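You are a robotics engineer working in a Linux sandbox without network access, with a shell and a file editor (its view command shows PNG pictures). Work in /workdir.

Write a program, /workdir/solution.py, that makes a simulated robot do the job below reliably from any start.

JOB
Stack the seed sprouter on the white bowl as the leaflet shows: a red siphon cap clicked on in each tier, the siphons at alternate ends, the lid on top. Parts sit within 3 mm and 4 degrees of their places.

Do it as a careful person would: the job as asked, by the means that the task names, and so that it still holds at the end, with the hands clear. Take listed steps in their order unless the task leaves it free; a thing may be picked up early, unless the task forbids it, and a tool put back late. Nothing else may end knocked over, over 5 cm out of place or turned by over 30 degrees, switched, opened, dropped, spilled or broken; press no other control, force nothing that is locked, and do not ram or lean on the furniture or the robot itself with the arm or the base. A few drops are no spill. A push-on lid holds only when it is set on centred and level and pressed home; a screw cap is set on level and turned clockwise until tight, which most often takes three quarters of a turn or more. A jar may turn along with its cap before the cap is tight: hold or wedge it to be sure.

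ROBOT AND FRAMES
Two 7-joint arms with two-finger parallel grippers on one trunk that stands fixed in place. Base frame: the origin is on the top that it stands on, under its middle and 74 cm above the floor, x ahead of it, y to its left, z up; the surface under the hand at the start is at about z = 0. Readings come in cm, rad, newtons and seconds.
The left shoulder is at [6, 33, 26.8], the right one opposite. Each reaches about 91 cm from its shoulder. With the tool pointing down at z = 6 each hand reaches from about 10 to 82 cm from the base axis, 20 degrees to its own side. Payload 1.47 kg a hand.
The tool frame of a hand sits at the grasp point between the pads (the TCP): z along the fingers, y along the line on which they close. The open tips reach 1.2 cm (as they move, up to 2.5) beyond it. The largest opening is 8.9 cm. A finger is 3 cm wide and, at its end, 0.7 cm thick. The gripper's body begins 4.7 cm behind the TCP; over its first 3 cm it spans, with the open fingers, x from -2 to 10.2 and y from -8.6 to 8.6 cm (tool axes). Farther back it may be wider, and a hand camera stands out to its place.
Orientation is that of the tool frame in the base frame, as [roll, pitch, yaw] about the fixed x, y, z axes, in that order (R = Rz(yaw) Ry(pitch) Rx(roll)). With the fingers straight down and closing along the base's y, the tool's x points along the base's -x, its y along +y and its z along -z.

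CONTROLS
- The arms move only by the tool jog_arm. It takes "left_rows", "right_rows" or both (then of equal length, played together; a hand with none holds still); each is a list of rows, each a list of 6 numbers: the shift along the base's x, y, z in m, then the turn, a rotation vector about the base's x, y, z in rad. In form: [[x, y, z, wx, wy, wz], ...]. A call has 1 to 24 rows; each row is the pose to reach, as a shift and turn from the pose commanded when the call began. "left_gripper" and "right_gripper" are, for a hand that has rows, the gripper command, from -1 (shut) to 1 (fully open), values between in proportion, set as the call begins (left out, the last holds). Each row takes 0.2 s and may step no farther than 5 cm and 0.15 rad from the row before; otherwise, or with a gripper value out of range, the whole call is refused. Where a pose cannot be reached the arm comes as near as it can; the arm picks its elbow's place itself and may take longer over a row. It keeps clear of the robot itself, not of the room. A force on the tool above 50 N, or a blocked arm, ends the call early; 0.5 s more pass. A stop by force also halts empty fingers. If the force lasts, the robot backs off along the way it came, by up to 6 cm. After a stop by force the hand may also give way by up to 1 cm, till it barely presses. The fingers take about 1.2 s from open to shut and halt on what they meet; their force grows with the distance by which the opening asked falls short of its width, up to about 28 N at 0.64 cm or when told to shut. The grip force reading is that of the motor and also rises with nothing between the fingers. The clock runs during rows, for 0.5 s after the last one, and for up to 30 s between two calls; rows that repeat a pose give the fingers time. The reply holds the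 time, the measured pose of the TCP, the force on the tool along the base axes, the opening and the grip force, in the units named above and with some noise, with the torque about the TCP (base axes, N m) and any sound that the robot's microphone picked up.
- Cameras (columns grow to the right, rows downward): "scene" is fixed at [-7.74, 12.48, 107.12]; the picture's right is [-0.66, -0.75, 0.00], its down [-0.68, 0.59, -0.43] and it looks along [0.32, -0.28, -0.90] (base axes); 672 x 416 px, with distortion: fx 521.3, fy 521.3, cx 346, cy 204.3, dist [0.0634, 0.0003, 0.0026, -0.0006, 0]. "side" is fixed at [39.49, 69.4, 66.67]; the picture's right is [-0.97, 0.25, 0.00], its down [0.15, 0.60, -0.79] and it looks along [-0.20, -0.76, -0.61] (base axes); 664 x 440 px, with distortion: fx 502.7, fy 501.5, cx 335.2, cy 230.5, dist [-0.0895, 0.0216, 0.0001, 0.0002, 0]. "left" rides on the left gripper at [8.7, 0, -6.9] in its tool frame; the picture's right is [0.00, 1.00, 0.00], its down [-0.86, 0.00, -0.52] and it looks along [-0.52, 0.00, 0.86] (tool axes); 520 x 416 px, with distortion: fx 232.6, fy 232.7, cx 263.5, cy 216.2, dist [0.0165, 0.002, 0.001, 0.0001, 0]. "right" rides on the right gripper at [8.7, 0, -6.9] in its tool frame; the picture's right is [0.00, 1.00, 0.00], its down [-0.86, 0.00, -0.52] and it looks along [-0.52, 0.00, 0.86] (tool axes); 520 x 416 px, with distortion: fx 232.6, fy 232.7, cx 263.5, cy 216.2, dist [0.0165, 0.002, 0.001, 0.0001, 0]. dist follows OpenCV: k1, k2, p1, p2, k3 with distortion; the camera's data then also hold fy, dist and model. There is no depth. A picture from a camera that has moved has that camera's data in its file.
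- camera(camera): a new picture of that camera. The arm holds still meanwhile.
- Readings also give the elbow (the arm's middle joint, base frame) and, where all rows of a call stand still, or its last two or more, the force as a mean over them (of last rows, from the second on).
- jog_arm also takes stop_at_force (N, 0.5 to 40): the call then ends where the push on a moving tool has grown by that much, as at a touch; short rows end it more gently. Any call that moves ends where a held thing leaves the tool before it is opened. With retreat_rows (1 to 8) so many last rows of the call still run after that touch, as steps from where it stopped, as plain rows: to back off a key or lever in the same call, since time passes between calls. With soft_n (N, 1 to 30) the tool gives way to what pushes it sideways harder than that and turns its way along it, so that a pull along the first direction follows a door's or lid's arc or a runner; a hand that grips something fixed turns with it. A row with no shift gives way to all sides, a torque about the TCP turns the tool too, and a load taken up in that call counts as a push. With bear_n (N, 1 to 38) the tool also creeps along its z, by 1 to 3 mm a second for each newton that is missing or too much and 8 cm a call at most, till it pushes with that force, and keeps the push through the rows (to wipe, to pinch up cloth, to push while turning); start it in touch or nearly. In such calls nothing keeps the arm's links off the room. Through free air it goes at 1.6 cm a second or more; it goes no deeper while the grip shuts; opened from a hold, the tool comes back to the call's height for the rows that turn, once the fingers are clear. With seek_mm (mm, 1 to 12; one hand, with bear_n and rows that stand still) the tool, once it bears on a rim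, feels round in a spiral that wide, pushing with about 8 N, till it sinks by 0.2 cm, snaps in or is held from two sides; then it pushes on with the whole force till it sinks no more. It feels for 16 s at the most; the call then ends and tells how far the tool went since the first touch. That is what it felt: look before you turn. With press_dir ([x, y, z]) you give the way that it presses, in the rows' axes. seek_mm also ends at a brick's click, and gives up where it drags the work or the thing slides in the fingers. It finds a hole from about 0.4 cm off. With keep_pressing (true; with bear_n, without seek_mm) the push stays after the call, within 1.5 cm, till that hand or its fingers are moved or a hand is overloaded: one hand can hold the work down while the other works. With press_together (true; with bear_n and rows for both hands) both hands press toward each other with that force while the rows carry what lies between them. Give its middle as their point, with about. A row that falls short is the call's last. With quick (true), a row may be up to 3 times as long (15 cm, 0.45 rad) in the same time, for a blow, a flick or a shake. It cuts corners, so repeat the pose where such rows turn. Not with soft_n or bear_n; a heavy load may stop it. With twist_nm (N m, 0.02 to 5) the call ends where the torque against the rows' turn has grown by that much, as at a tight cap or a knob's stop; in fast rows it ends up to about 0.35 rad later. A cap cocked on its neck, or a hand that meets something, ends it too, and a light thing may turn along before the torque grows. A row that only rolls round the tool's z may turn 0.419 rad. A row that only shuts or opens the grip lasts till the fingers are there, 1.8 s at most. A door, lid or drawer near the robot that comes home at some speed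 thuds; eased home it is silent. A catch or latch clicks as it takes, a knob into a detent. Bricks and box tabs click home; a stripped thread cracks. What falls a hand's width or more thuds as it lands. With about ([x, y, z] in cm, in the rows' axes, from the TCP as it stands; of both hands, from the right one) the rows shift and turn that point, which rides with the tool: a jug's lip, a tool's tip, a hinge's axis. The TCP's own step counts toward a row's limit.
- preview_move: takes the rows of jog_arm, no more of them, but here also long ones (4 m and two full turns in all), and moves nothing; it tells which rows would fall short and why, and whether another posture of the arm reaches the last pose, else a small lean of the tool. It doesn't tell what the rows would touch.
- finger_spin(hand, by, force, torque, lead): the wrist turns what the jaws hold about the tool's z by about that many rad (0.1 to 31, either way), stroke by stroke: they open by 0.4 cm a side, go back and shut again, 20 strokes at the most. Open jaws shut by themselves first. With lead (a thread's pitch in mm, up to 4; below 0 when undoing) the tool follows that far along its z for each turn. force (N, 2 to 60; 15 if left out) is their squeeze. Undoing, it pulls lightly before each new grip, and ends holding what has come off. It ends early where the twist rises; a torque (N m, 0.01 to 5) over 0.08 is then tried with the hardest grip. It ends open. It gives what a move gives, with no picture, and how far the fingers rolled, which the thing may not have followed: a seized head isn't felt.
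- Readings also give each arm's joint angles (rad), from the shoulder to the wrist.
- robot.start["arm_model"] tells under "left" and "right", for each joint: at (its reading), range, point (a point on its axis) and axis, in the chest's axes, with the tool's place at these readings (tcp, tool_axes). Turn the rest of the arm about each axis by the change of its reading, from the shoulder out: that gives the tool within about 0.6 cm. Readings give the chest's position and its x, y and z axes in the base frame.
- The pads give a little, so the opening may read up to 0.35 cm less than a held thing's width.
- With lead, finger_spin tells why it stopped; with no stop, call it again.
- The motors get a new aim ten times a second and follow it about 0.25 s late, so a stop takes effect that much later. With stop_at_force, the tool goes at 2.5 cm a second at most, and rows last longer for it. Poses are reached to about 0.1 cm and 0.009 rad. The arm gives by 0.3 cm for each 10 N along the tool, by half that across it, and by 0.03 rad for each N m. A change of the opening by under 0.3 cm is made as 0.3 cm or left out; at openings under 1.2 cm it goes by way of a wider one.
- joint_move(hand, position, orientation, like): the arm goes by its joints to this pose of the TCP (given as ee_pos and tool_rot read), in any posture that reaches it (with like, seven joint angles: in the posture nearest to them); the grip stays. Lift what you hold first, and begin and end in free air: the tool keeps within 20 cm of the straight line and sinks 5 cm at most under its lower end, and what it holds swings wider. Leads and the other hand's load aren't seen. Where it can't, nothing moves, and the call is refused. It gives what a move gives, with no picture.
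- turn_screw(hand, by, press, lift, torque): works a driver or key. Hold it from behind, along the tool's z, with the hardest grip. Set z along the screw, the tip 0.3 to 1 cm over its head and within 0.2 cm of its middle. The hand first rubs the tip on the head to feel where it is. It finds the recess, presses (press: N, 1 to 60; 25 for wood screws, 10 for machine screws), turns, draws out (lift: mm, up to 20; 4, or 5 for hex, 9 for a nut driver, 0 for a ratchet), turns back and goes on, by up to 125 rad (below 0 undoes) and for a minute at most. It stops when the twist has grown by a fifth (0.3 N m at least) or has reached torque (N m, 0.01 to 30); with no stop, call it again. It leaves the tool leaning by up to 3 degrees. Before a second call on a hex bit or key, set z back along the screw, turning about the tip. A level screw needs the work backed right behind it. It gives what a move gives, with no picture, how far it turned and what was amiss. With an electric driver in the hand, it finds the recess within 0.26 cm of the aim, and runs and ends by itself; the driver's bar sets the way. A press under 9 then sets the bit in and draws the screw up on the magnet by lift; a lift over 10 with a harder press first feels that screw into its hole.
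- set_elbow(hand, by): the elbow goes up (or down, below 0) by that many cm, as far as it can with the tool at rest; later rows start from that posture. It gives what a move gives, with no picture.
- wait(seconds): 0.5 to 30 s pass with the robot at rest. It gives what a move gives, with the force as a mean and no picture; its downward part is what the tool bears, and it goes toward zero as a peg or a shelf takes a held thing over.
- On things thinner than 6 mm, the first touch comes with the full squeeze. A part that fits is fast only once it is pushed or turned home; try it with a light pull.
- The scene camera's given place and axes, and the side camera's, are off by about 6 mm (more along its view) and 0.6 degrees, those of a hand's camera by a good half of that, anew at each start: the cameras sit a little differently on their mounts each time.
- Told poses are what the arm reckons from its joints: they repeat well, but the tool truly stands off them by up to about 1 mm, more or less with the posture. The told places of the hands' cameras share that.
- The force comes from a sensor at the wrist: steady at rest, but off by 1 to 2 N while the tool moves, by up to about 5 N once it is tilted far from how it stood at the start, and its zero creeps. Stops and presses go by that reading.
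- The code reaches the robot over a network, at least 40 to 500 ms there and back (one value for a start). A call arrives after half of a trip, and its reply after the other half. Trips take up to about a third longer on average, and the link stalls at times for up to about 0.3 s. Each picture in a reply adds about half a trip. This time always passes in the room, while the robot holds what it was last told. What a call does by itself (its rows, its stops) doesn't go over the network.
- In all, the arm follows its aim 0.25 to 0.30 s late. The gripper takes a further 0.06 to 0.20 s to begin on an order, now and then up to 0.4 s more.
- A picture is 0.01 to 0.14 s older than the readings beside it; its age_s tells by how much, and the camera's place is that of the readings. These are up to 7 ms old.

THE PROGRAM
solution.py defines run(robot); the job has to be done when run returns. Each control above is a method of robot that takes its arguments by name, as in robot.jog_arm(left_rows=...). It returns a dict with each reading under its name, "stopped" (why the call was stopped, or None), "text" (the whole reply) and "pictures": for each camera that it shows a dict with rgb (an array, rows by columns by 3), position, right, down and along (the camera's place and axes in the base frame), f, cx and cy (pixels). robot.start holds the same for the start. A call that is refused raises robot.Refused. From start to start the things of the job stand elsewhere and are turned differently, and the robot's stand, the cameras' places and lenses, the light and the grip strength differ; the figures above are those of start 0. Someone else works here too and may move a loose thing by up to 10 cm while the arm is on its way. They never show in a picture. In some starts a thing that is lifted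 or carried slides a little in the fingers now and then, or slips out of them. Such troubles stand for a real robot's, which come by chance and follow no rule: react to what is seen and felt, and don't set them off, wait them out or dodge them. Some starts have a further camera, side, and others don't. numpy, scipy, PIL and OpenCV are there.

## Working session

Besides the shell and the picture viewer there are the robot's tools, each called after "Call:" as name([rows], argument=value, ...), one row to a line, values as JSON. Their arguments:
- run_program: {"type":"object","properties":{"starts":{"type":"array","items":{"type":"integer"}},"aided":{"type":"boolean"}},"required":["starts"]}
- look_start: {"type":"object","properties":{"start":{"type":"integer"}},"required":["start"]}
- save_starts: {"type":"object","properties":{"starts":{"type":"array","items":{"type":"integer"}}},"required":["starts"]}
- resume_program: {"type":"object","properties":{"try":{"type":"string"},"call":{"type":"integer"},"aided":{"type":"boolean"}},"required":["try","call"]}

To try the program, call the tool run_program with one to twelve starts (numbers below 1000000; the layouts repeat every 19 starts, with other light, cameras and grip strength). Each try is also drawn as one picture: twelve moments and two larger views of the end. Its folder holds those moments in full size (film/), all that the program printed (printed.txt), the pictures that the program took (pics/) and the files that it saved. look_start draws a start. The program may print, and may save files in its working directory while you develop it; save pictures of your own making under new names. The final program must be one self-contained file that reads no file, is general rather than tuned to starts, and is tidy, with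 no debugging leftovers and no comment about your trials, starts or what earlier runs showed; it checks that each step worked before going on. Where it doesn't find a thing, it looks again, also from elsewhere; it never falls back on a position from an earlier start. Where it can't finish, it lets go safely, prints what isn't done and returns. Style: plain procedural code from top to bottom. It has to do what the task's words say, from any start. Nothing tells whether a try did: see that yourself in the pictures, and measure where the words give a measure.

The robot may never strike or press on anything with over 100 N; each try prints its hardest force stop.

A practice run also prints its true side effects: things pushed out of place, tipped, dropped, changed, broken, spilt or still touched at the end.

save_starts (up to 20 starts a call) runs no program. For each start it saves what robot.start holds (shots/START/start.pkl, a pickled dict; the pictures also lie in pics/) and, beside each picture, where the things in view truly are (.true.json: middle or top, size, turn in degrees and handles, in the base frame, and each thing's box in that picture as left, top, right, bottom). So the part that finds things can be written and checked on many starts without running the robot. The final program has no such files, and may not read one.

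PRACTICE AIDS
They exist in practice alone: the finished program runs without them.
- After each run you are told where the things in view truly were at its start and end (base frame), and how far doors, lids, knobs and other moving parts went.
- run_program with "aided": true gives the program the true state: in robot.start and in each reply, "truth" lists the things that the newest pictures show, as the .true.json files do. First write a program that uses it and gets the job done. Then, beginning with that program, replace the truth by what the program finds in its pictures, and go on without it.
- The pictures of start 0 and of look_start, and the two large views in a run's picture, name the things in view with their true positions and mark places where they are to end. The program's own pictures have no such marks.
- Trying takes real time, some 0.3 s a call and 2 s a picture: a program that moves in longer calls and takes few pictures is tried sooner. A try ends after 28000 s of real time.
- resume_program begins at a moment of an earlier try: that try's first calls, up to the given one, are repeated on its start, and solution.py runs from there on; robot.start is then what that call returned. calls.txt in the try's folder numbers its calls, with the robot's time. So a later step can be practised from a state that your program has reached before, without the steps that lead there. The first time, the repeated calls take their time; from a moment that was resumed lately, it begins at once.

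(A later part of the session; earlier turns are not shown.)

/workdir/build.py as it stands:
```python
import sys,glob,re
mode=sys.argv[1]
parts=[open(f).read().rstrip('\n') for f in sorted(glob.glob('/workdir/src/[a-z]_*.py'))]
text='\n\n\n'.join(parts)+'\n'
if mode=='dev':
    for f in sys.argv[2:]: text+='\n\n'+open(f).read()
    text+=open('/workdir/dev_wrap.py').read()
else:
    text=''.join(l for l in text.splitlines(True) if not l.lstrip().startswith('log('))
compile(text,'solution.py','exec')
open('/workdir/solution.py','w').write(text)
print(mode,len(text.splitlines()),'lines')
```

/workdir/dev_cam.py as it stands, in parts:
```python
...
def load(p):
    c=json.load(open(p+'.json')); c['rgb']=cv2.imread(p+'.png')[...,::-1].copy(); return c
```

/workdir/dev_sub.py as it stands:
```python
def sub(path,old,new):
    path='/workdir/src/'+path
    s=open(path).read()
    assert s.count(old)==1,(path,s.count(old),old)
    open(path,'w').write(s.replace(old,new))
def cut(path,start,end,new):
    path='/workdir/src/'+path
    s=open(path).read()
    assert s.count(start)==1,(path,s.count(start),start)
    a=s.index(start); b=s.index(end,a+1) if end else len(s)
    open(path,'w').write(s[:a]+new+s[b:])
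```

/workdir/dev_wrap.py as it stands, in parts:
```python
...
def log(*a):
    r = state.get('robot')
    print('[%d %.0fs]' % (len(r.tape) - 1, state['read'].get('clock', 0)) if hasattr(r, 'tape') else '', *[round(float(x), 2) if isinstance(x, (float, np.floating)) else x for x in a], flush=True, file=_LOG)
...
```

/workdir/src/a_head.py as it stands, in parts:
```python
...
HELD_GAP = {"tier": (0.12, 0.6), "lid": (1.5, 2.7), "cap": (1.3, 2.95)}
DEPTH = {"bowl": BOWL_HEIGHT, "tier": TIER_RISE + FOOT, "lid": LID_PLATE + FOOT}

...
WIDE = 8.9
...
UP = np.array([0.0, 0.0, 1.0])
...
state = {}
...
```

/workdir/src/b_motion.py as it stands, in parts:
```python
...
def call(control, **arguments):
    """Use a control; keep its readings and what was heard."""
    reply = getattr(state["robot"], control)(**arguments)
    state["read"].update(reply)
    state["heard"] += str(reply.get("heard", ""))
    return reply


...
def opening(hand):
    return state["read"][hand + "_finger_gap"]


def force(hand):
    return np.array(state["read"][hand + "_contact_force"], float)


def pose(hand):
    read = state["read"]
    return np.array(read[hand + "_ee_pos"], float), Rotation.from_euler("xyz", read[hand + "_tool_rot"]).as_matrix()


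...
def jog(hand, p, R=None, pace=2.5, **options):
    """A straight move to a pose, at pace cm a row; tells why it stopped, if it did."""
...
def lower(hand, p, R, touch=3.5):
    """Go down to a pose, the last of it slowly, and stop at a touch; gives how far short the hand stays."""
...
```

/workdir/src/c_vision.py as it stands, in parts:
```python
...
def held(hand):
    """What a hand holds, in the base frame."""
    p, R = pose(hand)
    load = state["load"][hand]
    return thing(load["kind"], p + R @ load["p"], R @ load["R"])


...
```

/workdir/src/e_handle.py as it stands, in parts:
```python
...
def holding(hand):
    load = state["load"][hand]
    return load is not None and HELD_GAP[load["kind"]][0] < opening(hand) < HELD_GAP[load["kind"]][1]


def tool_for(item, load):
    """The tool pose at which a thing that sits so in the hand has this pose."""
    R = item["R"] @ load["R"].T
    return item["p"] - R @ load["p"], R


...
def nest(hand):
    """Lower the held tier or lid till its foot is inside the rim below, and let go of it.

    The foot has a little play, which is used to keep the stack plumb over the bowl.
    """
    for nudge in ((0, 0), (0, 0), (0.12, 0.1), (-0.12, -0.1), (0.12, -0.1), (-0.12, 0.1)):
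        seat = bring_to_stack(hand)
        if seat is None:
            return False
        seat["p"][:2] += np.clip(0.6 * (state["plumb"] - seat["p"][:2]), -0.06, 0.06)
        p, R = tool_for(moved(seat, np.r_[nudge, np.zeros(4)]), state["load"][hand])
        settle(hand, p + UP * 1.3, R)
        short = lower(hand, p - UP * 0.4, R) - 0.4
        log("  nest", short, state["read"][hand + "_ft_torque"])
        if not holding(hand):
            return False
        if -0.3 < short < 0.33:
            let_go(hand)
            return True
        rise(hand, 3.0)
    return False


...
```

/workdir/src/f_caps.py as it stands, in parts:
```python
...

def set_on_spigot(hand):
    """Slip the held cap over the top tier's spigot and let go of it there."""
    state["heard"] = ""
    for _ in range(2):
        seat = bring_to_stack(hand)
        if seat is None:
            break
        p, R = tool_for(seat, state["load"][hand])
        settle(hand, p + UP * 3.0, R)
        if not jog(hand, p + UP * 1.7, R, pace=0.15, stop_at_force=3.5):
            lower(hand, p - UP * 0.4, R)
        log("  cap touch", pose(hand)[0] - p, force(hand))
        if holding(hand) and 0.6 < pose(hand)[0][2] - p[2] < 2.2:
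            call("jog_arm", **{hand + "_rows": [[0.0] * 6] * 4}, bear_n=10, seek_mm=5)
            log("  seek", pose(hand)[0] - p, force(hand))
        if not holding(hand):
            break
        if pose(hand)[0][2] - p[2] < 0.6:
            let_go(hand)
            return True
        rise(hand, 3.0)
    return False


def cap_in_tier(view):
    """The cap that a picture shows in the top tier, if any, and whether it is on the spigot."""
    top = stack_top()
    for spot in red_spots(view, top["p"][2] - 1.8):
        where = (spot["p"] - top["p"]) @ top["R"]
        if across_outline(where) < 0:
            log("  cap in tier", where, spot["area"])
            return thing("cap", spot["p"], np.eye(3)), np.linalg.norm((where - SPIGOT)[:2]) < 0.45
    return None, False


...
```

```bash
cd /workdir; cat > dev_x.py <<'E'
import sys,glob,pickle,numpy as np
for d in sorted(glob.glob('/workdir/runs/019*')+glob.glob('/workdir/runs/022*')):
    tape=pickle.load(open(d+'/tape.pkl','rb'))
    seq=[]; snaps=[n for n,(a,k,r) in enumerate(tape) if not isinstance(r,str) and r.get('heard')]
    for n,(name,kw,r) in enumerate(tape):
        if isinstance(r,str) or not r.get('truth'): continue
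        b=[x for x in r['truth'] if x['name']=='drip bowl']
        if b:
            v=(*b[0]['centre'][:2],b[0]['yaw'])
            if not seq or seq[-1][1]!=v: seq.append((n,v))
    print(d.split('/')[-1].ljust(12),snaps,' '.join('%d:%s'%s for s in seq))
E
python dev_x.py; grep -h "  nest" runs/019*/log.txt runs/022*/log.txt | awk '{printf "%s ",$4}'; grep -h "on stack" runs/019*/log.txt runs/022*/log.txt | cut -c1-150 | head -80
```

```text
019_start10  [133, 323, 519] 0:(23.8, 5.0, 103.0)
019_start11  [195, 288, 445] 0:(25.6, 9.7, -99.0) 179:(25.6, 9.7, -98.0) 289:(25.6, 9.7, -99.0) 441:(25.6, 9.7, -98.0)
019_start12  [132, 222, 368] 0:(32.6, 0.1, 150.0)
019_start15  [162, 310] 0:(29.4, 4.6, -94.0)
019_start2   [171, 322, 473] 0:(40.4, -4.9, 72.0) 10:(34.6, -6.2, 74.0) 11:(31.2, -7.0, 75.0) 303:(30.1, -7.0, 89.0)
019_start23  [162, 285, 438] 0:(33.4, 5.2, 113.0)
019_start38  [178, 296, 452] 0:(23.4, -9.1, -172.0) 9:(29.5, -9.7, -172.0) 10:(32.0, -10.0, -172.0)
019_start8   [191, 293, 453] 0:(26.4, 11.2, -37.0)
022_start27  [265, 383, 566] 0:(26.4, 11.2, -37.0)
022_start30  [243, 357, 540] 0:(25.6, 9.7, -99.0) 243:(25.6, 9.7, -98.0) 358:(25.6, 9.7, -99.0) 537:(25.6, 9.7, -98.0)
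022_start34  [184, 356, 599] 0:(29.4, 4.6, -94.0)
022_start39  [241, 331, 449] 0:(32.2, 5.1, -122.0) 22:(24.8, 6.1, -122.0)
022_start41  [190, 276, 396] 0:(38.8, -7.0, -170.0)
022_start42  [184, 307, 455] 0:(33.4, 5.2, 113.0) 307:(33.4, 5.1, 113.0)
022_start43  [158, 295, 435] 0:(36.8, 4.9, -73.0)
022_start44  [173, 303, 453] 0:(33.2, -3.4, -72.0) 15:(34.6, -2.9, -73.0) 16:(38.1, -1.7, -73.0)
022_start45  [224, 318, 442] 0:(34.5, -4.8, -89.0) 84:(34.5, -4.8, -88.0) 196:(34.9, -5.3, -90.0)
022_start47  [211, 332, 477] 0:(33.0, -4.8, -54.0)
022_start51  [157, 319, 435] 0:(35.5, 3.7, 23.0) 432:(35.6, 3.7, 23.0)
022_start52  [173, 267, 383] 0:(27.2, -4.8, 41.0)
-0.01 0.07 0.01 -0.04 -0.1 0.03 0.01 -0.02 -0.07 -0.0 0.02 0.01 -0.06 -0.0 0.01 -0.01 -0.02 0.01 -0.07 -0.03 0.02 -0.0 -0.07 -0.08 -0.02 -0.05 -0.03 -0.08 0.02 -0.02 -0.02 -0.02 0.01 0.08 -0.07 -0.13 0.02 -0.03 0.02 0.05 0.01 0.03 -0.02 0.05 0.0 -0.02 -0.0 0.02 0.05 0.02 0.25 0.0 0.01 -0.01 -0.03 -0.02 0.03 -0.01 -0.06 -0.0 0.07 0.02 -0.08 -0.08 -0.02 -0.01 -0.08 -0.04 0.0 -0.01 -0.04 -0.01 0.09 0.03 0.02 -0.01 -0.03 -0.01 0.02 [79 120s]   on stack tier [0.01 0.04 0.02] yaw -0.11 tilt 0.39 found 0.97 0.03 ERR [-0.01  0.04  0.05] yaw -0 tilt 0
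[172 255s]   on stack tier [ 0.03 -0.01  0.05] yaw 0.15 tilt 0.41 found 0.97 0.03 ERR [-0.02 -0.02  0.02] yaw 0 tilt 0
[367 548s]   on stack tier [-0.   -0.02 -0.03] yaw 0.11 tilt 0.43 found 0.96 0.04 ERR [ 0.02 -0.02  0.  ] yaw 0 tilt 0
[557 832s]   on stack lid [-0.14 -0.07  0.01] yaw 0.13 tilt 0.59 found 0.82 0.04 ERR [ 0.09  0.01 -0.01] yaw -180 tilt 0
[90 131s]   on stack tier [ 0.03  0.05 -0.06] yaw 0.38 tilt 0.38 found 0.99 0.04 ERR [-0.05  0.01 -0.04] yaw -0 tilt 0
[239 345s]   on stack tier [0.03 0.07 0.01] yaw 0.14 tilt 0.36 found 0.97 0.04 ERR [-0.05  0.02 -0.03] yaw -0 tilt 0
[326 463s]   on stack tier [-0.08  0.02 -0.03] yaw 0.1 tilt 0.27 found 1.0 0.04 ERR [ 0.08  0.05 -0.11] yaw -0 tilt 0
[486 696s]   on stack lid [-0.11 -0.05  0.02] yaw -0.33 tilt 0.53 found 0.87 0.05 ERR [-0.04  0.05 -0.07] yaw -180 tilt 0
[78 126s]   on stack tier [-0.1  -0.05 -0.05] yaw 0.13 tilt 0.33 found 0.94 0.04 ERR [-0.02 -0.04 -0.1 ] yaw 0 tilt 0
[173 269s]   on stack tier [-0.03 -0.01  0.01] yaw -0.17 tilt 0.18 found 1.0 0.03 ERR [-0.03  0.   -0.01] yaw 0 tilt 0
[257 396s]   on stack tier [ 0.09 -0.08  0.01] yaw -0.29 tilt 0.07 found 0.99 0.04 ERR [ 0.01  0.01 -0.02] yaw -0 tilt 0
[408 630s]   on stack lid [ 0.1  -0.03  0.04] yaw 0.1 tilt 0.67 found 0.89 0.04 ERR [-0.06 -0.06 -0.1 ] yaw -180 tilt 0
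[78 129s]   on stack tier [-0.04  0.08 -0.03] yaw 0.06 tilt 0.22 found 0.93 0.04 ERR [0.03 0.09 0.01] yaw 0 tilt 0
[210 348s]   on stack tier [ 0.    0.09 -0.04] yaw 0.02 tilt 0.4 found 0.95 0.04 ERR [ 0.02  0.09 -0.01] yaw 0 tilt 0
[347 582s]   on stack tier [0.17 0.07 0.04] yaw -0.08 tilt 0.1 found 0.97 0.04 ERR [-0.04  0.01  0.  ] yaw 0 tilt 0
[94 141s]   on stack tier [ 0.06  0.02 -0.04] yaw 0.06 tilt 0.19 found 0.97 0.03 ERR [ 0.02 -0.02 -0.04] yaw 0 tilt 0
[212 318s]   on stack tier [ 0.1 -0.   0. ] yaw -0.12 tilt 0.08 found 0.97 0.04 ERR [0.04 0.04 0.  ] yaw -0 tilt 0
[363 562s]   on stack tier [ 0.05 -0.09 -0.02] yaw -0.15 tilt 0.08 found 1.0 0.04 ERR [0.08 0.09 0.01] yaw -0 tilt 0
[514 793s]   on stack lid [-0.11 -0.06  0.01] yaw -0.43 tilt 0.79 found 0.87 0.05 ERR [ 0.03 -0.07 -0.05] yaw 0 tilt 0
[80 116s]   on stack tier [ 0.02 -0.03 -0.04] yaw -0.06 tilt 0.5 found 0.94 0.04 ERR [ 0.01  0.01 -0.05] yaw -0 tilt 0
[201 279s]   on stack tier [ 0.06  0.1  -0.02] yaw 0.2 tilt 0.25 found 1.0 0.04 ERR [-0.09  0.01 -0.04] yaw -0 tilt 0
[324 452s]   on stack tier [-0.11  0.01 -0.07] yaw 0.01 tilt 0.25 found 1.0 0.04 ERR [-0.04  0.04 -0.07] yaw 0 tilt 0
[477 663s]   on stack lid [-0.05  0.01 -0.04] yaw -0.5 tilt 0.37 found 0.96 0.04 ERR [-0.06 -0.01 -0.12] yaw -179 tilt 0
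[94 137s]   on stack tier [ 0.02 -0.03 -0.11] yaw -0.09 tilt 0.07 found 0.97 0.04 ERR [-0.01 -0.02 -0.07] yaw -0 tilt 0
[217 303s]   on stack tier [0.05 0.01 0.03] yaw -0.28 tilt 0.13 found 1.0 0.04 ERR [-0.05 -0.1  -0.01] yaw 0 tilt 0
[334 463s]   on stack tier [-0.03  0.05  0.04] yaw -0.04 tilt 0.19 found 1.0 0.04 ERR [-0.1  -0.11  0.01] yaw 1 tilt 0
[498 695s]   on stack lid [-0.04 -0.01  0.02] yaw 0.63 tilt 0.81 found 0.68 0.05 ERR [-0.03 -0.   -0.11] yaw -1 tilt 0
[88 150s]   on stack tier [-0.07  0.08  0.  ] yaw 0.06 tilt 0.3 found 0.99 0.04 ERR [ 0.07 -0.03  0.07] yaw -0 tilt 0
[239 404s]   on stack tier [-0.11  0.07  0.02] yaw 0.06 tilt 0.37 found 0.99 0.04 ERR [ 0.06 -0.04  0.03] yaw -0 tilt 0
[329 550s]   on stack tier [ 0.02  0.01 -0.  ] yaw 0.0 tilt 0.16 found 0.99 0.04 ERR [-0.04  0.05 -0.02] yaw -0 tilt 0
[503 844s]   on stack lid [ 0.09 -0.14 -0.01] yaw 0.1 tilt 0.07 found 0.96 0.04 ERR [ 0.03  0.05 -0.1 ] yaw -0 tilt 0
[114 206s]   on stack tier [-0.07  0.09 -0.02] yaw -0.05 tilt 0.27 found 0.96 0.03 ERR [0.01 0.03 0.01] yaw 0 tilt 0
[318 585s]   on stack tier [-0.01  0.07  0.02] yaw -0.08 tilt 0.32 found 0.98 0.03 ERR [-0.04 -0.   -0.01] yaw 0 tilt 0
[421 767s]   on stack tier [-0.07  0.08 -0.03] yaw 0.31 tilt 0.44 found 0.98 0.04 ERR [-0.    0.04 -0.03] yaw -0 tilt 0
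[629 1148s]   on stack lid [ 0.   -0.1   0.01] yaw 0.21 tilt 0.06 found 0.94 0.04 ERR [ 0.05  0.02 -0.08] yaw 0 tilt 0
[141 174s]   on stack tier [ 0.01  0.04 -0.08] yaw 0.04 tilt 0.25 found 0.99 0.04 ERR [ 0.02  0.03 -0.07] yaw -0 tilt 0
[295 387s]   on stack tier [0.11 0.09 0.03] yaw 0.19 tilt 0.33 found 0.97 0.04 ERR [-0.03  0.07 -0.02] yaw -0 tilt 0
[392 512s]   on stack tier [ 0.08 -0.03  0.01] yaw 0.07 tilt 0.25 found 1.0 0.03 ERR [ 0.03  0.05 -0.1 ] yaw 0 tilt 0
[600 779s]   on stack lid [-0.11 -0.01  0.03] yaw -0.26 tilt 0.49 found 0.87 0.05 ERR [-0.04  0.07 -0.08] yaw 180 tilt 0
[100 154s]   on stack tier [-0.08  0.05  0.03] yaw -0.28 tilt 0.14 found 0.93 0.04 ERR [-0.09  0.11 -0.04] yaw 0 tilt 0
[239 383s]   on stack tier [ 0.03 -0.04 -0.  ] yaw -0.46 tilt 0.27 found 0.95 0.04 ERR [-0.12  0.03 -0.02] yaw 1 tilt 0
[400 644s]   on stack tier [ 0.03 -0.14 -0.06] yaw -0.17 tilt 0.37 found 0.98 0.04 ERR [-0.11 -0.03 -0.13] yaw 0 tilt 0
[644 1036s]   on stack lid [-0.04  0.12 -0.01] yaw 0.28 tilt 0.77 found 0.95 0.04 ERR [-0.08  0.11 -0.09] yaw 180 tilt 0
[123 194s]   on stack tier [-0.03 -0.09  0.04] yaw 0.2 tilt 0.12 found 1.0 0.04 ERR [-0.05  0.05 -0.05] yaw 0 tilt 0
[285 458s]   on stack tier [-0.04  0.01  0.05] yaw 0.13 tilt 0.1 found 1.0 0.03 ERR [ 0.06 -0.02  0.04] yaw 0 tilt 0
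[371 593s]   on stack tier [ 0.01 -0.02 -0.04] yaw 0.04 tilt 0.23 found 1.0 0.03 ERR [ 0.01  0.06 -0.01] yaw 0 tilt 0
[491 796s]   on stack lid [-0.05 -0.11 -0.03] yaw 0.09 tilt 0.31 found 1.0 0.04 ERR [ 0.02  0.03 -0.11] yaw 0 tilt 0
[84 132s]   on stack tier [ 0.01  0.04 -0.03] yaw -0.11 tilt 0.16 found 1.0 0.03 ERR [ 0.03 -0.01  0.01] yaw 0 tilt 0
[229 340s]   on stack tier [0.06 0.02 0.02] yaw -0.4 tilt 0.26 found 1.0 0.04 ERR [-0.04 -0.01 -0.01] yaw 0 tilt 0
[311 452s]   on stack tier [-0.02 -0.04 -0.02] yaw -0.29 tilt 0.35 found 1.0 0.04 ERR [ 0.05 -0.02 -0.03] yaw -0 tilt 0
[435 632s]   on stack lid [0.08 0.08 0.03] yaw -0.56 tilt 0.72 found 0.91 0.04 ERR [ 0.01  0.   -0.06] yaw 179 tilt 0
[97 156s]   on stack tier [-0.02 -0.02  0.02] yaw 0.24 tilt 0.36 found 0.97 0.03 ERR [-0.02  0.09  0.02] yaw -0 tilt 0
[226 367s]   on stack tier [-0.06  0.01  0.01] yaw 0.03 tilt 0.11 found 1.0 0.03 ERR [-0.03  0.08 -0.01] yaw 0 tilt 0
[344 565s]   on stack tier [ 0.1   0.04 -0.03] yaw 0.01 tilt 0.14 found 1.0 0.04 ERR [-0.04  0.04 -0.03] yaw 0 tilt 0
[495 822s]   on stack lid [-0.03 -0.03 -0.02] yaw 0.02 tilt 0.28 found 1.0 0.03 ERR [-0.03  0.02 -0.08] yaw -180 tilt 0
[101 140s]   on stack tier [-0.06  0.04 -0.04] yaw 0.04 tilt 0.07 found 0.97 0.04 ERR [-0.03 -0.04 -0.01] yaw 0 tilt 0
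[205 284s]   on stack tier [ 0.06  0.04 -0.01] yaw -0.09 tilt 0.13 found 1.0 0.04 ERR [-0.    0.07 -0.01] yaw 0 tilt 0
[342 492s]   on stack tier [ 0.12 -0.07 -0.02] yaw 0.12 tilt 0.09 found 0.98 0.04 ERR [-0.05  0.    0.01] yaw 1 tilt 0
[480 706s]   on stack lid [-0.02 -0.01 -0.03] yaw -0.05 tilt 0.25 found 0.99 0.04 ERR [-0.05 -0.05 -0.12] yaw 180 tilt 0
[96 153s]   on stack tier [-0.08  0.04 -0.05] yaw 0.13 tilt 0.26 found 0.94 0.04 ERR [-0.04  0.04  0.02] yaw -0 tilt 0
[216 340s]   on stack tier [-0.06  0.15  0.04] yaw -0.38 tilt 0.37 found 0.97 0.03 ERR [0.01 0.04 0.09] yaw 1 tilt 0
[343 539s]   on stack tier [0.06 0.03 0.05] yaw -0.01 tilt 0.21 found 0.99 0.04 ERR [0.03 0.06 0.05] yaw 0 tilt 0
[495 782s]   on stack lid [-0.06  0.07 -0.01] yaw -0.69 tilt 0.22 found 0.98 0.04 ERR [ 0.01  0.04 -0.03] yaw -0 tilt 0
[90 127s]   on stack tier [ 0.01 -0.01 -0.02] yaw 0.1 tilt 0.56 found 0.93 0.04 ERR [-0.02 -0.01  0.02] yaw -0 tilt 0
[267 398s]   on stack tier [-0.06 -0.05 -0.01] yaw 0.12 tilt 0.32 found 0.97 0.04 ERR [0.01 0.04 0.03] yaw 0 tilt 0
[356 520s]   on stack tier [-0.1   0.01 -0.01] yaw 0.12 tilt 0.26 found 1.0 0.03 ERR [-0.08  0.02  0.02] yaw -0 tilt 0
[484 706s]   on stack lid [-0.09 -0.08 -0.07] yaw -0.82 tilt 1.2 found 0.83 0.05 ERR [-0.09  0.03 -0.1 ] yaw 180 tilt 0
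[94 133s]   on stack tier [-0.02  0.05 -0.02] yaw -0.1 tilt 0.19 found 0.95 0.04 ERR [-0.08  0.04 -0.04] yaw 0 tilt 0
[253 363s]   on stack tier [ 0.01 -0.04 -0.02] yaw -0.06 tilt 0.22 found 1.0 0.03 ERR [-0.01  0.13 -0.06] yaw -0 tilt 0
[374 541s]   on stack tier [-0.01 -0.03 -0.02] yaw -0.09 tilt 0.47 found 1.0 0.04 ERR [-0.08  0.11 -0.05] yaw -0 tilt 0
[514 752s]   on stack lid [-0.09  0.09  0.  ] yaw -0.13 tilt 0.11 found 1.0 0.04 ERR [-0.05  0.03 -0.11] yaw -0 tilt 0
[99 148s]   on stack tier [-0.08  0.    0.01] yaw -0.03 tilt 0.26 found 1.0 0.04 ERR [-0.02  0.01 -0.05] yaw 0 tilt 0
[205 308s]   on stack tier [-0.09  0.18 -0.06] yaw 0.02 tilt 0.44 found 1.0 0.03 ERR [-0.02  0.08 -0.15] yaw -0 tilt 0
[357 546s]   on stack tier [ 0.    0.09 -0.02] yaw -0.31 tilt 0.44 found 1.0 0.03 ERR [-0.01  0.12 -0.13] yaw 0 tilt 0
[484 747s]   on stack lid [-0.07  0.12 -0.05] yaw 0.09 tilt 0.34 found 0.97 0.04 ERR [-0.12 -0.05 -0.19] yaw -1 tilt 0
[91 147s]   on stack tier [0.07 0.04 0.  ] yaw -0.18 tilt 0.04 found 1.0 0.04 ERR [-0.06  0.05 -0.03] yaw 0 tilt 0
[213 352s]   on stack tier [ 0.02  0.07 -0.02] yaw -0.24 tilt 0.3 found 1.0 0.04 ERR [-0.06  0.05 -0.05] yaw 0 tilt 0
[301 491s]   on stack tier [ 0.04  0.07 -0.09] yaw 0.33 tilt 0.65 found 1.0 0.04 ERR [-0.05  0.1  -0.14] yaw 0 tilt 0
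[429 702s]   on stack lid [ 0.02  0.05 -0.15] yaw 0.41 tilt 1.19 found 0.89 0.04 ERR [-0.01 -0.01 -0.27] yaw -180 tilt 0
```

```bash
cd /workdir; cat > dev_rel.py <<'E'
import sys,glob,pickle,re,numpy as np
from scipy.spatial.transform import Rotation
np.set_printoptions(precision=2,suppress=True,linewidth=200)
vec=lambda s:np.array([float(x) for x in s.split()])
rows={'tier':[],'lid':[],'cap':[]}
for d in sorted(sum([glob.glob('/workdir/runs/%s*'%a) for a in sys.argv[1:]],[])):
    tape=pickle.load(open(d+'/tape.pkl','rb')); step=None; st=None
    for l in open(d+'/log.txt'):
        m=re.search(r'STEP (\w+)',l)
        if m: step={'stack_tier':'tier','close_lid':'lid','fit_siphon':'cap'}.get(m[1])
        m=re.search(r'^\[(\d+) .*  stack \[.*ERR \[(.*?)\]',l)
        if m: st=vec(m[2])
        m=re.search(r'^\[(\d+) .* in hand \[(.*?)\](?: shift \[(.*?)\] turn \[(.*?)\])? found (\S+).*ERR \[(.*?)\]',l)
        if m and step:
            n=int(m[1]); hand=tape[n][1]['camera']; r=tape[n-1][2]
            R=Rotation.from_euler('xyz',r[hand+'_tool_rot']).as_matrix()
            rel=(vec(m[6])-st)@R
            rows[step].append(rel)
            if step=='lid': print(d.split('/')[-1].ljust(12),n,hand,'load',vec(m[2]),'shift',vec(m[3]),'turn',vec(m[4]),m[5],'rel',rel)
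for k,v in rows.items(): print(k,len(v),'mean',np.mean(v,0),'std',np.std(v,0))
E
python dev_rel.py 019 022
```

```text
019_start10  547 right load [ 0.06 -0.03  2.91] shift [ 0.01 -0.03  0.03] turn [-0.23 -0.2  -0.45] 0.85 rel [-0.03 -0.05  0.01]
019_start11  476 right load [ 0.04 -0.01  2.91] shift [ 0.02 -0.01  0.01] turn [-0.34 -0.05 -0.18] 0.82 rel [-0.04  0.02  0.03]
019_start12  397 right load [-0.01 -0.01  2.91] shift [ 0.02 -0.01  0.  ] turn [ 0.05  0.86 -0.06] 0.93 rel [ 0.06 -0.03 -0.04]
019_start2   504 right load [-0.15 -0.05  2.88] shift [-0.09 -0.05  0.07] turn [ 0.03 -0.09 -0.22] 0.7 rel [-0.04 -0.11  0.06]
019_start23  467 right load [-0.05 -0.05  2.94] shift [-0.03 -0.05  0.07] turn [ 0.15 -0.64 -0.42] 0.93 rel [-0.06 -0.1   0.07]
019_start38  488 right load [-0.03  0.02  2.91] shift [-0.03  0.02  0.04] turn [ 0.09 -0.27  0.64] 0.79 rel [-0.02  0.1  -0.01]
019_start8   492 left load [-0.02  0.07  2.9 ] shift [-0.05  0.07  0.06] turn [-0.04 -0.39  0.2 ] 0.84 rel [-0.07  0.01  0.02]
022_start27  621 left load [-0.11 -0.01  2.76] shift [-0.12 -0.01 -0.11] turn [ 0.07  1.11 -4.04] 0.87 rel [-0.04 -0.04  0.09]
022_start30  589 right load [-0.03 -0.02  2.82] shift [-0.07 -0.02  0.03] turn [-0.21 -0.05 -0.51] 0.8 rel [-0.03 -0.13  0.02]
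022_start34  631 right load [-0.06 -0.03  2.93] shift [-0.08 -0.03  0.  ] turn [-0.18  0.02  0.05] 0.64 rel [-0.06 -0.01  0.02]
022_start39  481 right load [-0.08  0.02  2.77] shift [-0.04  0.02 -0.14] turn [ 0.   -0.3   3.61] 0.95 rel [-0.11 -0.01 -0.03]
022_start41  425 right load [-0.15  0.    2.79] shift [-0.17  0.   -0.05] turn [-0.    1.83 -1.49] 0.77 rel [-0.18 -0.01 -0.11]
022_start42  484 right load [-0.01 -0.04  2.82] shift [-0.01 -0.04 -0.07] turn [ 0.03 -0.22 -8.17] 0.86 rel [-0.05  0.06  0.07]
022_start43  468 right load [-0.   -0.03  2.91] shift [ 0.   -0.03  0.05] turn [-0.06 -0.41 -0.27] 0.9 rel [ 0.03 -0.14  0.04]
022_start44  485 right load [-0.06 -0.07  2.93] shift [-0.1  -0.07  0.05] turn [ 0.04 -0.52 -0.29] 0.89 rel [ 0.03 -0.14  0.08]
022_start45  474 right load [-0.09 -0.04  2.86] shift [-0.03 -0.04  0.04] turn [-0.12 -0.33 -0.25] 0.9 rel [-0.04 -0.04  0.1 ]
022_start47  504 right load [-0.1  -0.02  2.92] shift [-0.06 -0.02  0.08] turn [0.18 0.32 0.07] 0.86 rel [-0.04 -0.01  0.  ]
022_start51  472 right load [-0.03 -0.02  2.87] shift [-0.05 -0.02  0.  ] turn [ 0.    0.25 -0.2 ] 1.0 rel [-0.04 -0.13  0.03]
022_start52  418 right load [ 0.05 -0.01  2.81] shift [ 0.05 -0.01 -0.01] turn [0.09 0.51 0.15] 0.66 rel [-0.02  0.05  0.03]
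tier 62 mean [-0.    0.01  0.  ] std [0.05 0.06 0.05]
lid 19 mean [-0.04 -0.04  0.03] std [0.05 0.07 0.05]
cap 60 mean [-0.   -0.    0.08] std [0.06 0.04 0.67]
```

```bash
cd /workdir; python - <<'E'
from dev_sub import *
sub('a_head.py','''DEPTH = {"bowl"''','''# Where to aim, off the measured seat, as long as a part does not go in.
NUDGES = ((0, 0), (0.14, 0.12), (-0.14, -0.12), (0.14, -0.12), (-0.14, 0.12))
DEPTH = {"bowl"''')
cut('e_handle.py','''    for nudge in ((0, 0), (0, 0), (0.12, 0.1)''','''        settle(hand, p + UP * 1.3, R)''','''    for attempt in range(len(NUDGES) + 1):
        seat = bring_to_stack(hand)
        if seat is None:
            return False
        pull = np.clip(0.7 * (state["plumb"] - seat["p"][:2]), -0.12, 0.12)
        seat["p"][:2] += NUDGES[attempt - 1] if attempt else pull
        log("  pull", pull)
        p, R = tool_for(seat, state["load"][hand])
''')
cut('f_caps.py','def set_on_spigot(hand):','def cap_in_tier','''def set_on_spigot(hand):
    """Slip the held cap over the top tier's spigot and let go of it there."""
    state["heard"] = ""
    for nudge in NUDGES:
        seat = bring_to_stack(hand)
        if seat is None:
            break
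        seat["p"][:2] += nudge
        p, R = tool_for(seat, state["load"][hand])
        settle(hand, p + UP * 3.0, R)
        if not jog(hand, p + UP * 1.7, R, pace=0.15, stop_at_force=3.5):
            lower(hand, p - UP * 0.4, R)
        log("  cap touch", pose(hand)[0] - p, force(hand))
        # A cap that has only brushed the spigot slides on at the next push.
        if holding(hand) and 0.6 < pose(hand)[0][2] - p[2] < 1.7:
            lower(hand, p - UP * 0.2, R, touch=5.0)
            log("  cap again", pose(hand)[0] - p, force(hand))
        if not holding(hand):
            break
        if pose(hand)[0][2] - p[2] < 0.75:
            let_go(hand)
            return True
        rise(hand, 3.0)
    return False


''')
E
cat > ex_fault.py <<'E'
# ---- fault injection (development only)
_F = {}
def _plan_faults():
    if _F: return
    seed = int(abs(np.sum(state['robot'].start['left_ee_pos']) * 1000 + np.sum(state['robot'].start['right_ee_pos']) * 7777)) % 100000
    rng = np.random.default_rng(seed)
    _F.update(rng=rng, done=set(), count=0)
    _F['drop'] = {('tier', int(rng.integers(3))): rng.choice(['lift', 'hover', 'transit', 'over', 'low']),
                  ('lid', 3): rng.choice(['lift', 'hover', 'transit', 'look', 'over']),
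                  ('cap', int(rng.integers(1, 4))): rng.choice(['transit', 'look', 'over', 'over'])}
    log('FAULTS', _F['drop'])
def _due(hand, phase):
    _plan_faults()
    load = state['load'][hand]
    if load is None: return False
    key = (load['kind'], state['level'])
    return key not in _F['done'] and _F['drop'].get(key) == phase and (key[0] != 'cap' or _F.get('seating'))
def _drop(hand, phase):
    if not _due(hand, phase): return
    _F['done'].add((state['load'][hand]['kind'], state['level']))
    log('FAULT drop', state['load'][hand]['kind'], phase, held(hand)['p'])
    call('jog_arm', **{hand + '_rows': [[0.0] * 6], hand + '_gripper': float(2 * (opening(hand) + 1.3) / WIDE - 1)})
    call('jog_arm', **{hand + '_rows': [[0.0] * 6], hand + '_gripper': -1.0})
    log('   after drop', opening(hand))
_rise = rise
def rise(hand, by, pace=1.5):
    r = _rise(hand, by, pace)
    if by == 1.0: _drop(hand, 'lift')
    return r
_joint_line = joint_line
def joint_line(hand, line):
    if _due(hand, 'hover'): _drop(hand, 'hover')
    if _due(hand, 'transit') and len(line) > 8:
        k = int(len(line) * _F['rng'].uniform(0.3, 0.8))
        if not _joint_line(hand, line[:k + 1]): return False
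        _drop(hand, 'transit')
        return _joint_line(hand, line[k:])
    return _joint_line(hand, line)
_find_stack = find_stack
def find_stack(view):
    r = _find_stack(view)
    _drop(view['name'], 'look')
    return r
_check_load = check_load
def check_load(hand, view):
    r = _check_load(hand, view)
    _drop(hand, 'over')
    return r
_settle = settle
def settle(hand, p, R):
    r = _settle(hand, p, R)
    if _F.get('nesting') == 2: _drop(hand, 'low')
    return r
_bring = bring_to_stack
def bring_to_stack(hand):
    _plan_faults()
    _F['seating'] = True; _F['nesting'] = 1
    seat = _bring(hand)
    _F['seating'] = False; _F['nesting'] = 2
    key = ('aim', state['level'])
    if seat is not None and seat['kind'] == 'cap' and key not in _F['done']:
        _F['done'].add(key)
        a = _F['rng'].uniform(0, 6.28); d = _F['rng'].uniform(0.12, 0.4)
        seat['p'] = seat['p'] + d * np.array([np.cos(a), np.sin(a), 0])
        log('FAULT aim', d, np.degrees(a))
    return seat
_let_go = let_go
def let_go(hand):
    _F['nesting'] = 0
    return _let_go(hand)
_take = take
def take(item, plan):
    _F['nesting'] = 0
    return _take(item, plan)
E
python build.py dev ex_fault.py
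```

```text
dev 2017 lines
```

Call:
run_program(starts=[57,58,60,62,63,64], aided=true)

```text
start 57: the program ran to its end; ended at 919 s after 575 calls; force stops 0; side effects: none; picture: runs/023_start57/film.png
truly, at the start (base frame, cm): drip bowl middle [23.4, -9.1, 2.4], turned -172.0 degrees; sprouting tier middle [25.7, 9.5, 2.9], turned -138.0 degrees; sprouting tier middle [34.5, 24.0, 2.9], turned -13.0 degrees; sprouting tier middle [29.9, -27.8, 2.9], turned 0.0 degrees; sprouter lid middle [36.8, -45.2, 2.4], turned -164.0 degrees; siphon cap middle [17.7, -28.4, 2.0], turned -90.0 degrees; siphon cap middle [19.1, -32.2, 1.8], turned 22.0 degrees; siphon cap middle [16.7, -36.2, 1.8], turned 101.0 degrees; sprouter leaflet middle [51.9, -10.0, 13.3], turned -93.0 degrees; siphon board middle [26.9, -34.4, 0.5], turned -90.0 degrees; tray board middle [27.7, 14.5, 0.5], turned -102.0 degrees
truly, at the end (base frame, cm): drip bowl middle [23.4, -9.1, 2.4], turned -172.0 degrees; sprouting tier middle [23.6, -9.0, 9.6], turned 9.0 degrees; sprouting tier middle [23.7, -9.0, 13.0], turned -171.0 degrees; sprouting tier middle [23.5, -9.1, 6.2], turned -171.0 degrees; sprouter lid middle [23.8, -8.9, 15.9], turned 9.0 degrees; siphon cap middle [18.8, -9.8, 6.1], turned 24.0 degrees; siphon cap middle [28.3, -8.3, 9.5], turned -84.0 degrees; siphon cap middle [18.9, -9.7, 12.9], turned 76.0 degrees; siphon board middle [26.9, -34.4, 0.5], turned -90.0 degrees; sprouter leaflet middle [51.9, -10.0, 13.3], turned -93.0 degrees; tray board middle [27.7, 14.5, 0.5], turned -102.0 degrees
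The sprouter is stacked.
cpu 16.6

start 58: the program ran to its end; ended at 922 s after 550 calls; force stops 0; side effects: none; picture: runs/023_start58/film.png
truly, at the start (base frame, cm): drip bowl middle [32.2, 5.1, 2.4], turned -122.0 degrees; sprouting tier middle [34.6, 23.4, 2.9], turned -3.0 degrees; sprouting tier middle [35.3, 36.6, 2.9], turned -3.0 degrees; sprouting tier middle [34.9, -12.8, 2.9], turned 0.0 degrees; sprouter lid middle [40.2, -32.6, 2.3], turned 108.0 degrees; siphon cap middle [22.9, -10.1, 1.8], turned -130.0 degrees; siphon cap middle [22.7, -19.4, 2.0], turned -90.0 degrees; siphon cap middle [26.9, -23.8, 1.8], turned -1.0 degrees; siphon board middle [31.9, -19.4, 0.5], turned -90.0 degrees; sprouter leaflet middle [57.8, 2.5, 13.3], turned -88.0 degrees; tray board middle [35.0, 30.0, 0.5], turned -93.0 degrees
truly, at the end (base frame, cm): drip bowl middle [32.3, 5.1, 2.4], turned -122.0 degrees; sprouting tier middle [32.4, 5.3, 9.6], turned 58.0 degrees; sprouting tier middle [32.5, 5.3, 13.0], turned -123.0 degrees; sprouting tier middle [32.3, 5.2, 6.2], turned -122.0 degrees; sprouter lid middle [32.5, 5.4, 15.9], turned -122.0 degrees; siphon cap middle [29.7, 1.2, 6.1], turned -142.0 degrees; siphon cap middle [35.0, 9.3, 9.5], turned -121.0 degrees; siphon cap middle [29.9, 1.3, 12.9], turned 37.0 degrees; tray board middle [35.0, 30.0, 0.5], turned -93.0 degrees; siphon board middle [31.9, -19.4, 0.5], turned -90.0 degrees
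The sprouter is stacked.
cpu 12.6

start 60: the program ran to its end; ended at 1319 s after 833 calls; force stops 0; side effects: none; picture: runs/023_start60/film.png
truly, at the start (base frame, cm): drip bowl middle [38.8, -7.0, 2.4], turned -170.0 degrees; sprouting tier middle [34.8, 10.2, 2.9], turned -8.0 degrees; sprouting tier middle [36.9, 30.9, 2.9], turned -105.0 degrees; sprouting tier middle [39.9, -22.8, 2.9], turned 0.0 degrees; sprouter lid middle [43.2, -41.3, 2.4], turned -57.0 degrees; siphon cap middle [29.0, -20.4, 1.8], turned 62.0 degrees; siphon cap middle [27.7, -29.4, 2.0], turned -90.0 degrees; siphon cap middle [20.6, -35.3, 0.9], turned 68.0 degrees; sprouter leaflet middle [62.8, -2.1, 13.3], turned -90.0 degrees; siphon board middle [36.9, -29.4, 0.5], turned -90.0 degrees; tray board middle [37.8, 19.9, 0.5], turned -93.0 degrees
truly, at the end (base frame, cm): drip bowl middle [38.8, -6.9, 2.4], turned -171.0 degrees; sprouting tier middle [38.8, -6.8, 9.6], turned 9.0 degrees; sprouting tier middle [38.8, -6.8, 13.0], turned -171.0 degrees; sprouting tier middle [38.8, -6.8, 6.2], turned -171.0 degrees; sprouter lid middle [38.9, -6.9, 15.9], turned 8.0 degrees; siphon cap middle [34.1, -7.6, 12.9], turned -79.0 degrees; siphon cap middle [34.1, -7.6, 6.1], turned -146.0 degrees; siphon cap middle [43.5, -6.1, 9.5], turned 34.0 degrees; siphon board middle [36.9, -29.5, 0.5], turned -90.0 degrees; tray board middle [37.8, 19.9, 0.5], turned -93.0 degrees
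The sprouter is stacked.
cpu 31.4

start 62: the program ran to its end; ended at 1057 s after 775 calls; force stops 0; side effects: none; picture: runs/023_start62/film.png
truly, at the start (base frame, cm): drip bowl middle [36.8, 4.9, 2.4], turned -73.0 degrees; sprouting tier middle [33.8, 25.0, 2.9], turned 169.0 degrees; sprouting tier middle [44.7, 39.6, 2.9], turned 170.0 degrees; sprouting tier middle [39.9, -12.8, 2.9], turned 0.0 degrees; sprouter lid middle [42.4, -30.6, 2.4], turned 69.0 degrees; siphon cap middle [27.7, -13.4, 2.0], turned -90.0 degrees; siphon cap middle [30.8, -20.3, 1.8], turned 79.0 degrees; siphon cap middle [22.1, -29.7, 0.8], turned 57.0 degrees; siphon board middle [36.9, -19.4, 0.5], turned -90.0 degrees; tray board middle [39.1, 30.6, 0.5], turned -100.0 degrees; sprouter leaflet middle [63.2, 1.0, 13.3], turned -91.0 degrees
truly, at the end (base frame, cm): drip bowl middle [36.8, 4.9, 2.4], turned -73.0 degrees; sprouting tier middle [36.8, 4.8, 9.6], turned 107.0 degrees; sprouting tier middle [36.8, 4.9, 13.0], turned -74.0 degrees; sprouting tier middle [36.9, 4.9, 6.2], turned -73.0 degrees; sprouter lid middle [10.1, -5.3, 1.5], turned 94.0 degrees; siphon cap middle [38.3, 0.3, 6.1], turned -116.0 degrees; siphon cap middle [35.4, 9.4, 9.5], turned -129.0 degrees; siphon cap middle [38.1, 0.3, 12.9], turned -30.0 degrees; tray board middle [39.1, 30.6, 0.5], turned -100.0 degrees; siphon board middle [36.9, -19.4, 0.5], turned -90.0 degrees
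Not done: the lid.
cpu 20.3

start 63: the program ran to its end; ended at 666 s after 479 calls; force stops 0; side effects: none; picture: runs/023_start63/film.png
truly, at the start (base frame, cm): drip bowl middle [33.2, -3.4, 2.4], turned -72.0 degrees; sprouting tier middle [32.0, 18.6, 2.9], turned 10.0 degrees; sprouting tier middle [33.2, 30.3, 2.9], turned 10.0 degrees; sprouting tier middle [39.0, -22.3, 2.9], turned 6.0 degrees; sprouter lid middle [38.7, -42.0, 2.3], turned -16.0 degrees; siphon cap middle [28.9, -23.3, 1.8], turned 41.0 degrees; siphon cap middle [28.0, -29.0, 1.8], turned 22.0 degrees; siphon cap middle [19.5, -39.4, 0.9], turned -34.0 degrees; sprouter leaflet middle [62.2, -0.7, 13.3], turned -93.0 degrees; siphon board middle [36.6, -29.2, 0.5], turned -84.0 degrees; tray board middle [34.4, 23.8, 0.5], turned -80.0 degrees
truly, at the end (base frame, cm): drip bowl middle [33.2, -3.4, 2.4], turned -72.0 degrees; sprouting tier middle [33.3, -3.6, 9.6], turned 108.0 degrees; sprouting tier middle [33.4, -3.6, 13.0], turned -72.0 degrees; sprouting tier middle [33.3, -3.5, 6.2], turned -72.0 degrees; sprouter lid middle [33.4, -3.7, 15.9], turned 108.0 degrees; siphon cap middle [34.8, -8.0, 6.1], turned -48.0 degrees; siphon cap middle [31.8, 1.0, 9.5], turned -48.0 degrees; siphon cap middle [34.9, -8.2, 12.9], turned -57.0 degrees; siphon board middle [36.6, -29.2, 0.5], turned -84.0 degrees; tray board middle [34.4, 23.8, 0.5], turned -80.0 degrees
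The sprouter is stacked.
cpu 12.3

start 64: the program ran to its end; ended at 323 s after 243 calls; force stops 0; side effects: none; picture: runs/023_start64/film.png
truly, at the start (base frame, cm): drip bowl middle [34.5, -4.8, 2.4], turned -89.0 degrees; sprouting tier middle [38.2, 12.5, 2.9], turned 25.0 degrees; sprouting tier middle [32.4, 31.3, 2.9], turned 33.0 degrees; sprouting tier middle [39.9, -22.3, 2.9], turned 2.0 degrees; sprouter lid middle [40.7, -44.1, 2.1], turned -36.0 degrees; siphon cap middle [29.0, -17.4, 1.7], turned 67.0 degrees; siphon cap middle [27.9, -29.3, 2.0], turned -88.0 degrees; siphon cap middle [21.7, -36.1, 0.9], turned 56.0 degrees; siphon board middle [37.1, -29.0, 0.5], turned -88.0 degrees; sprouter leaflet middle [62.7, 0.7, 13.3], turned -90.0 degrees; tray board middle [34.9, 20.0, 0.5], turned -86.0 degrees
truly, at the end (base frame, cm): drip bowl middle [34.5, -4.8, 2.4], turned -89.0 degrees; sprouting tier middle [38.2, 12.5, 2.9], turned 25.0 degrees; sprouting tier middle [32.4, 31.3, 2.9], turned 33.0 degrees; sprouting tier middle [33.8, -5.3, 6.8], turned -78.0 degrees; sprouter lid middle [40.8, -44.2, 2.1], turned -37.0 degrees; siphon cap middle [29.0, -17.4, 1.7], turned 67.0 degrees; siphon cap middle [27.9, -29.3, 2.0], turned -88.0 degrees; siphon cap middle [21.7, -36.1, 0.9], turned 56.0 degrees; siphon board middle [37.1, -29.0, 0.5], turned -88.0 degrees; tray board middle [34.9, 20.0, 0.5], turned -86.0 degrees
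Not done: tier 1, the cap of tier 1, tier 2, the cap of tier 2, tier 3, the cap of tier 3, the lid.
cpu 10.2
```

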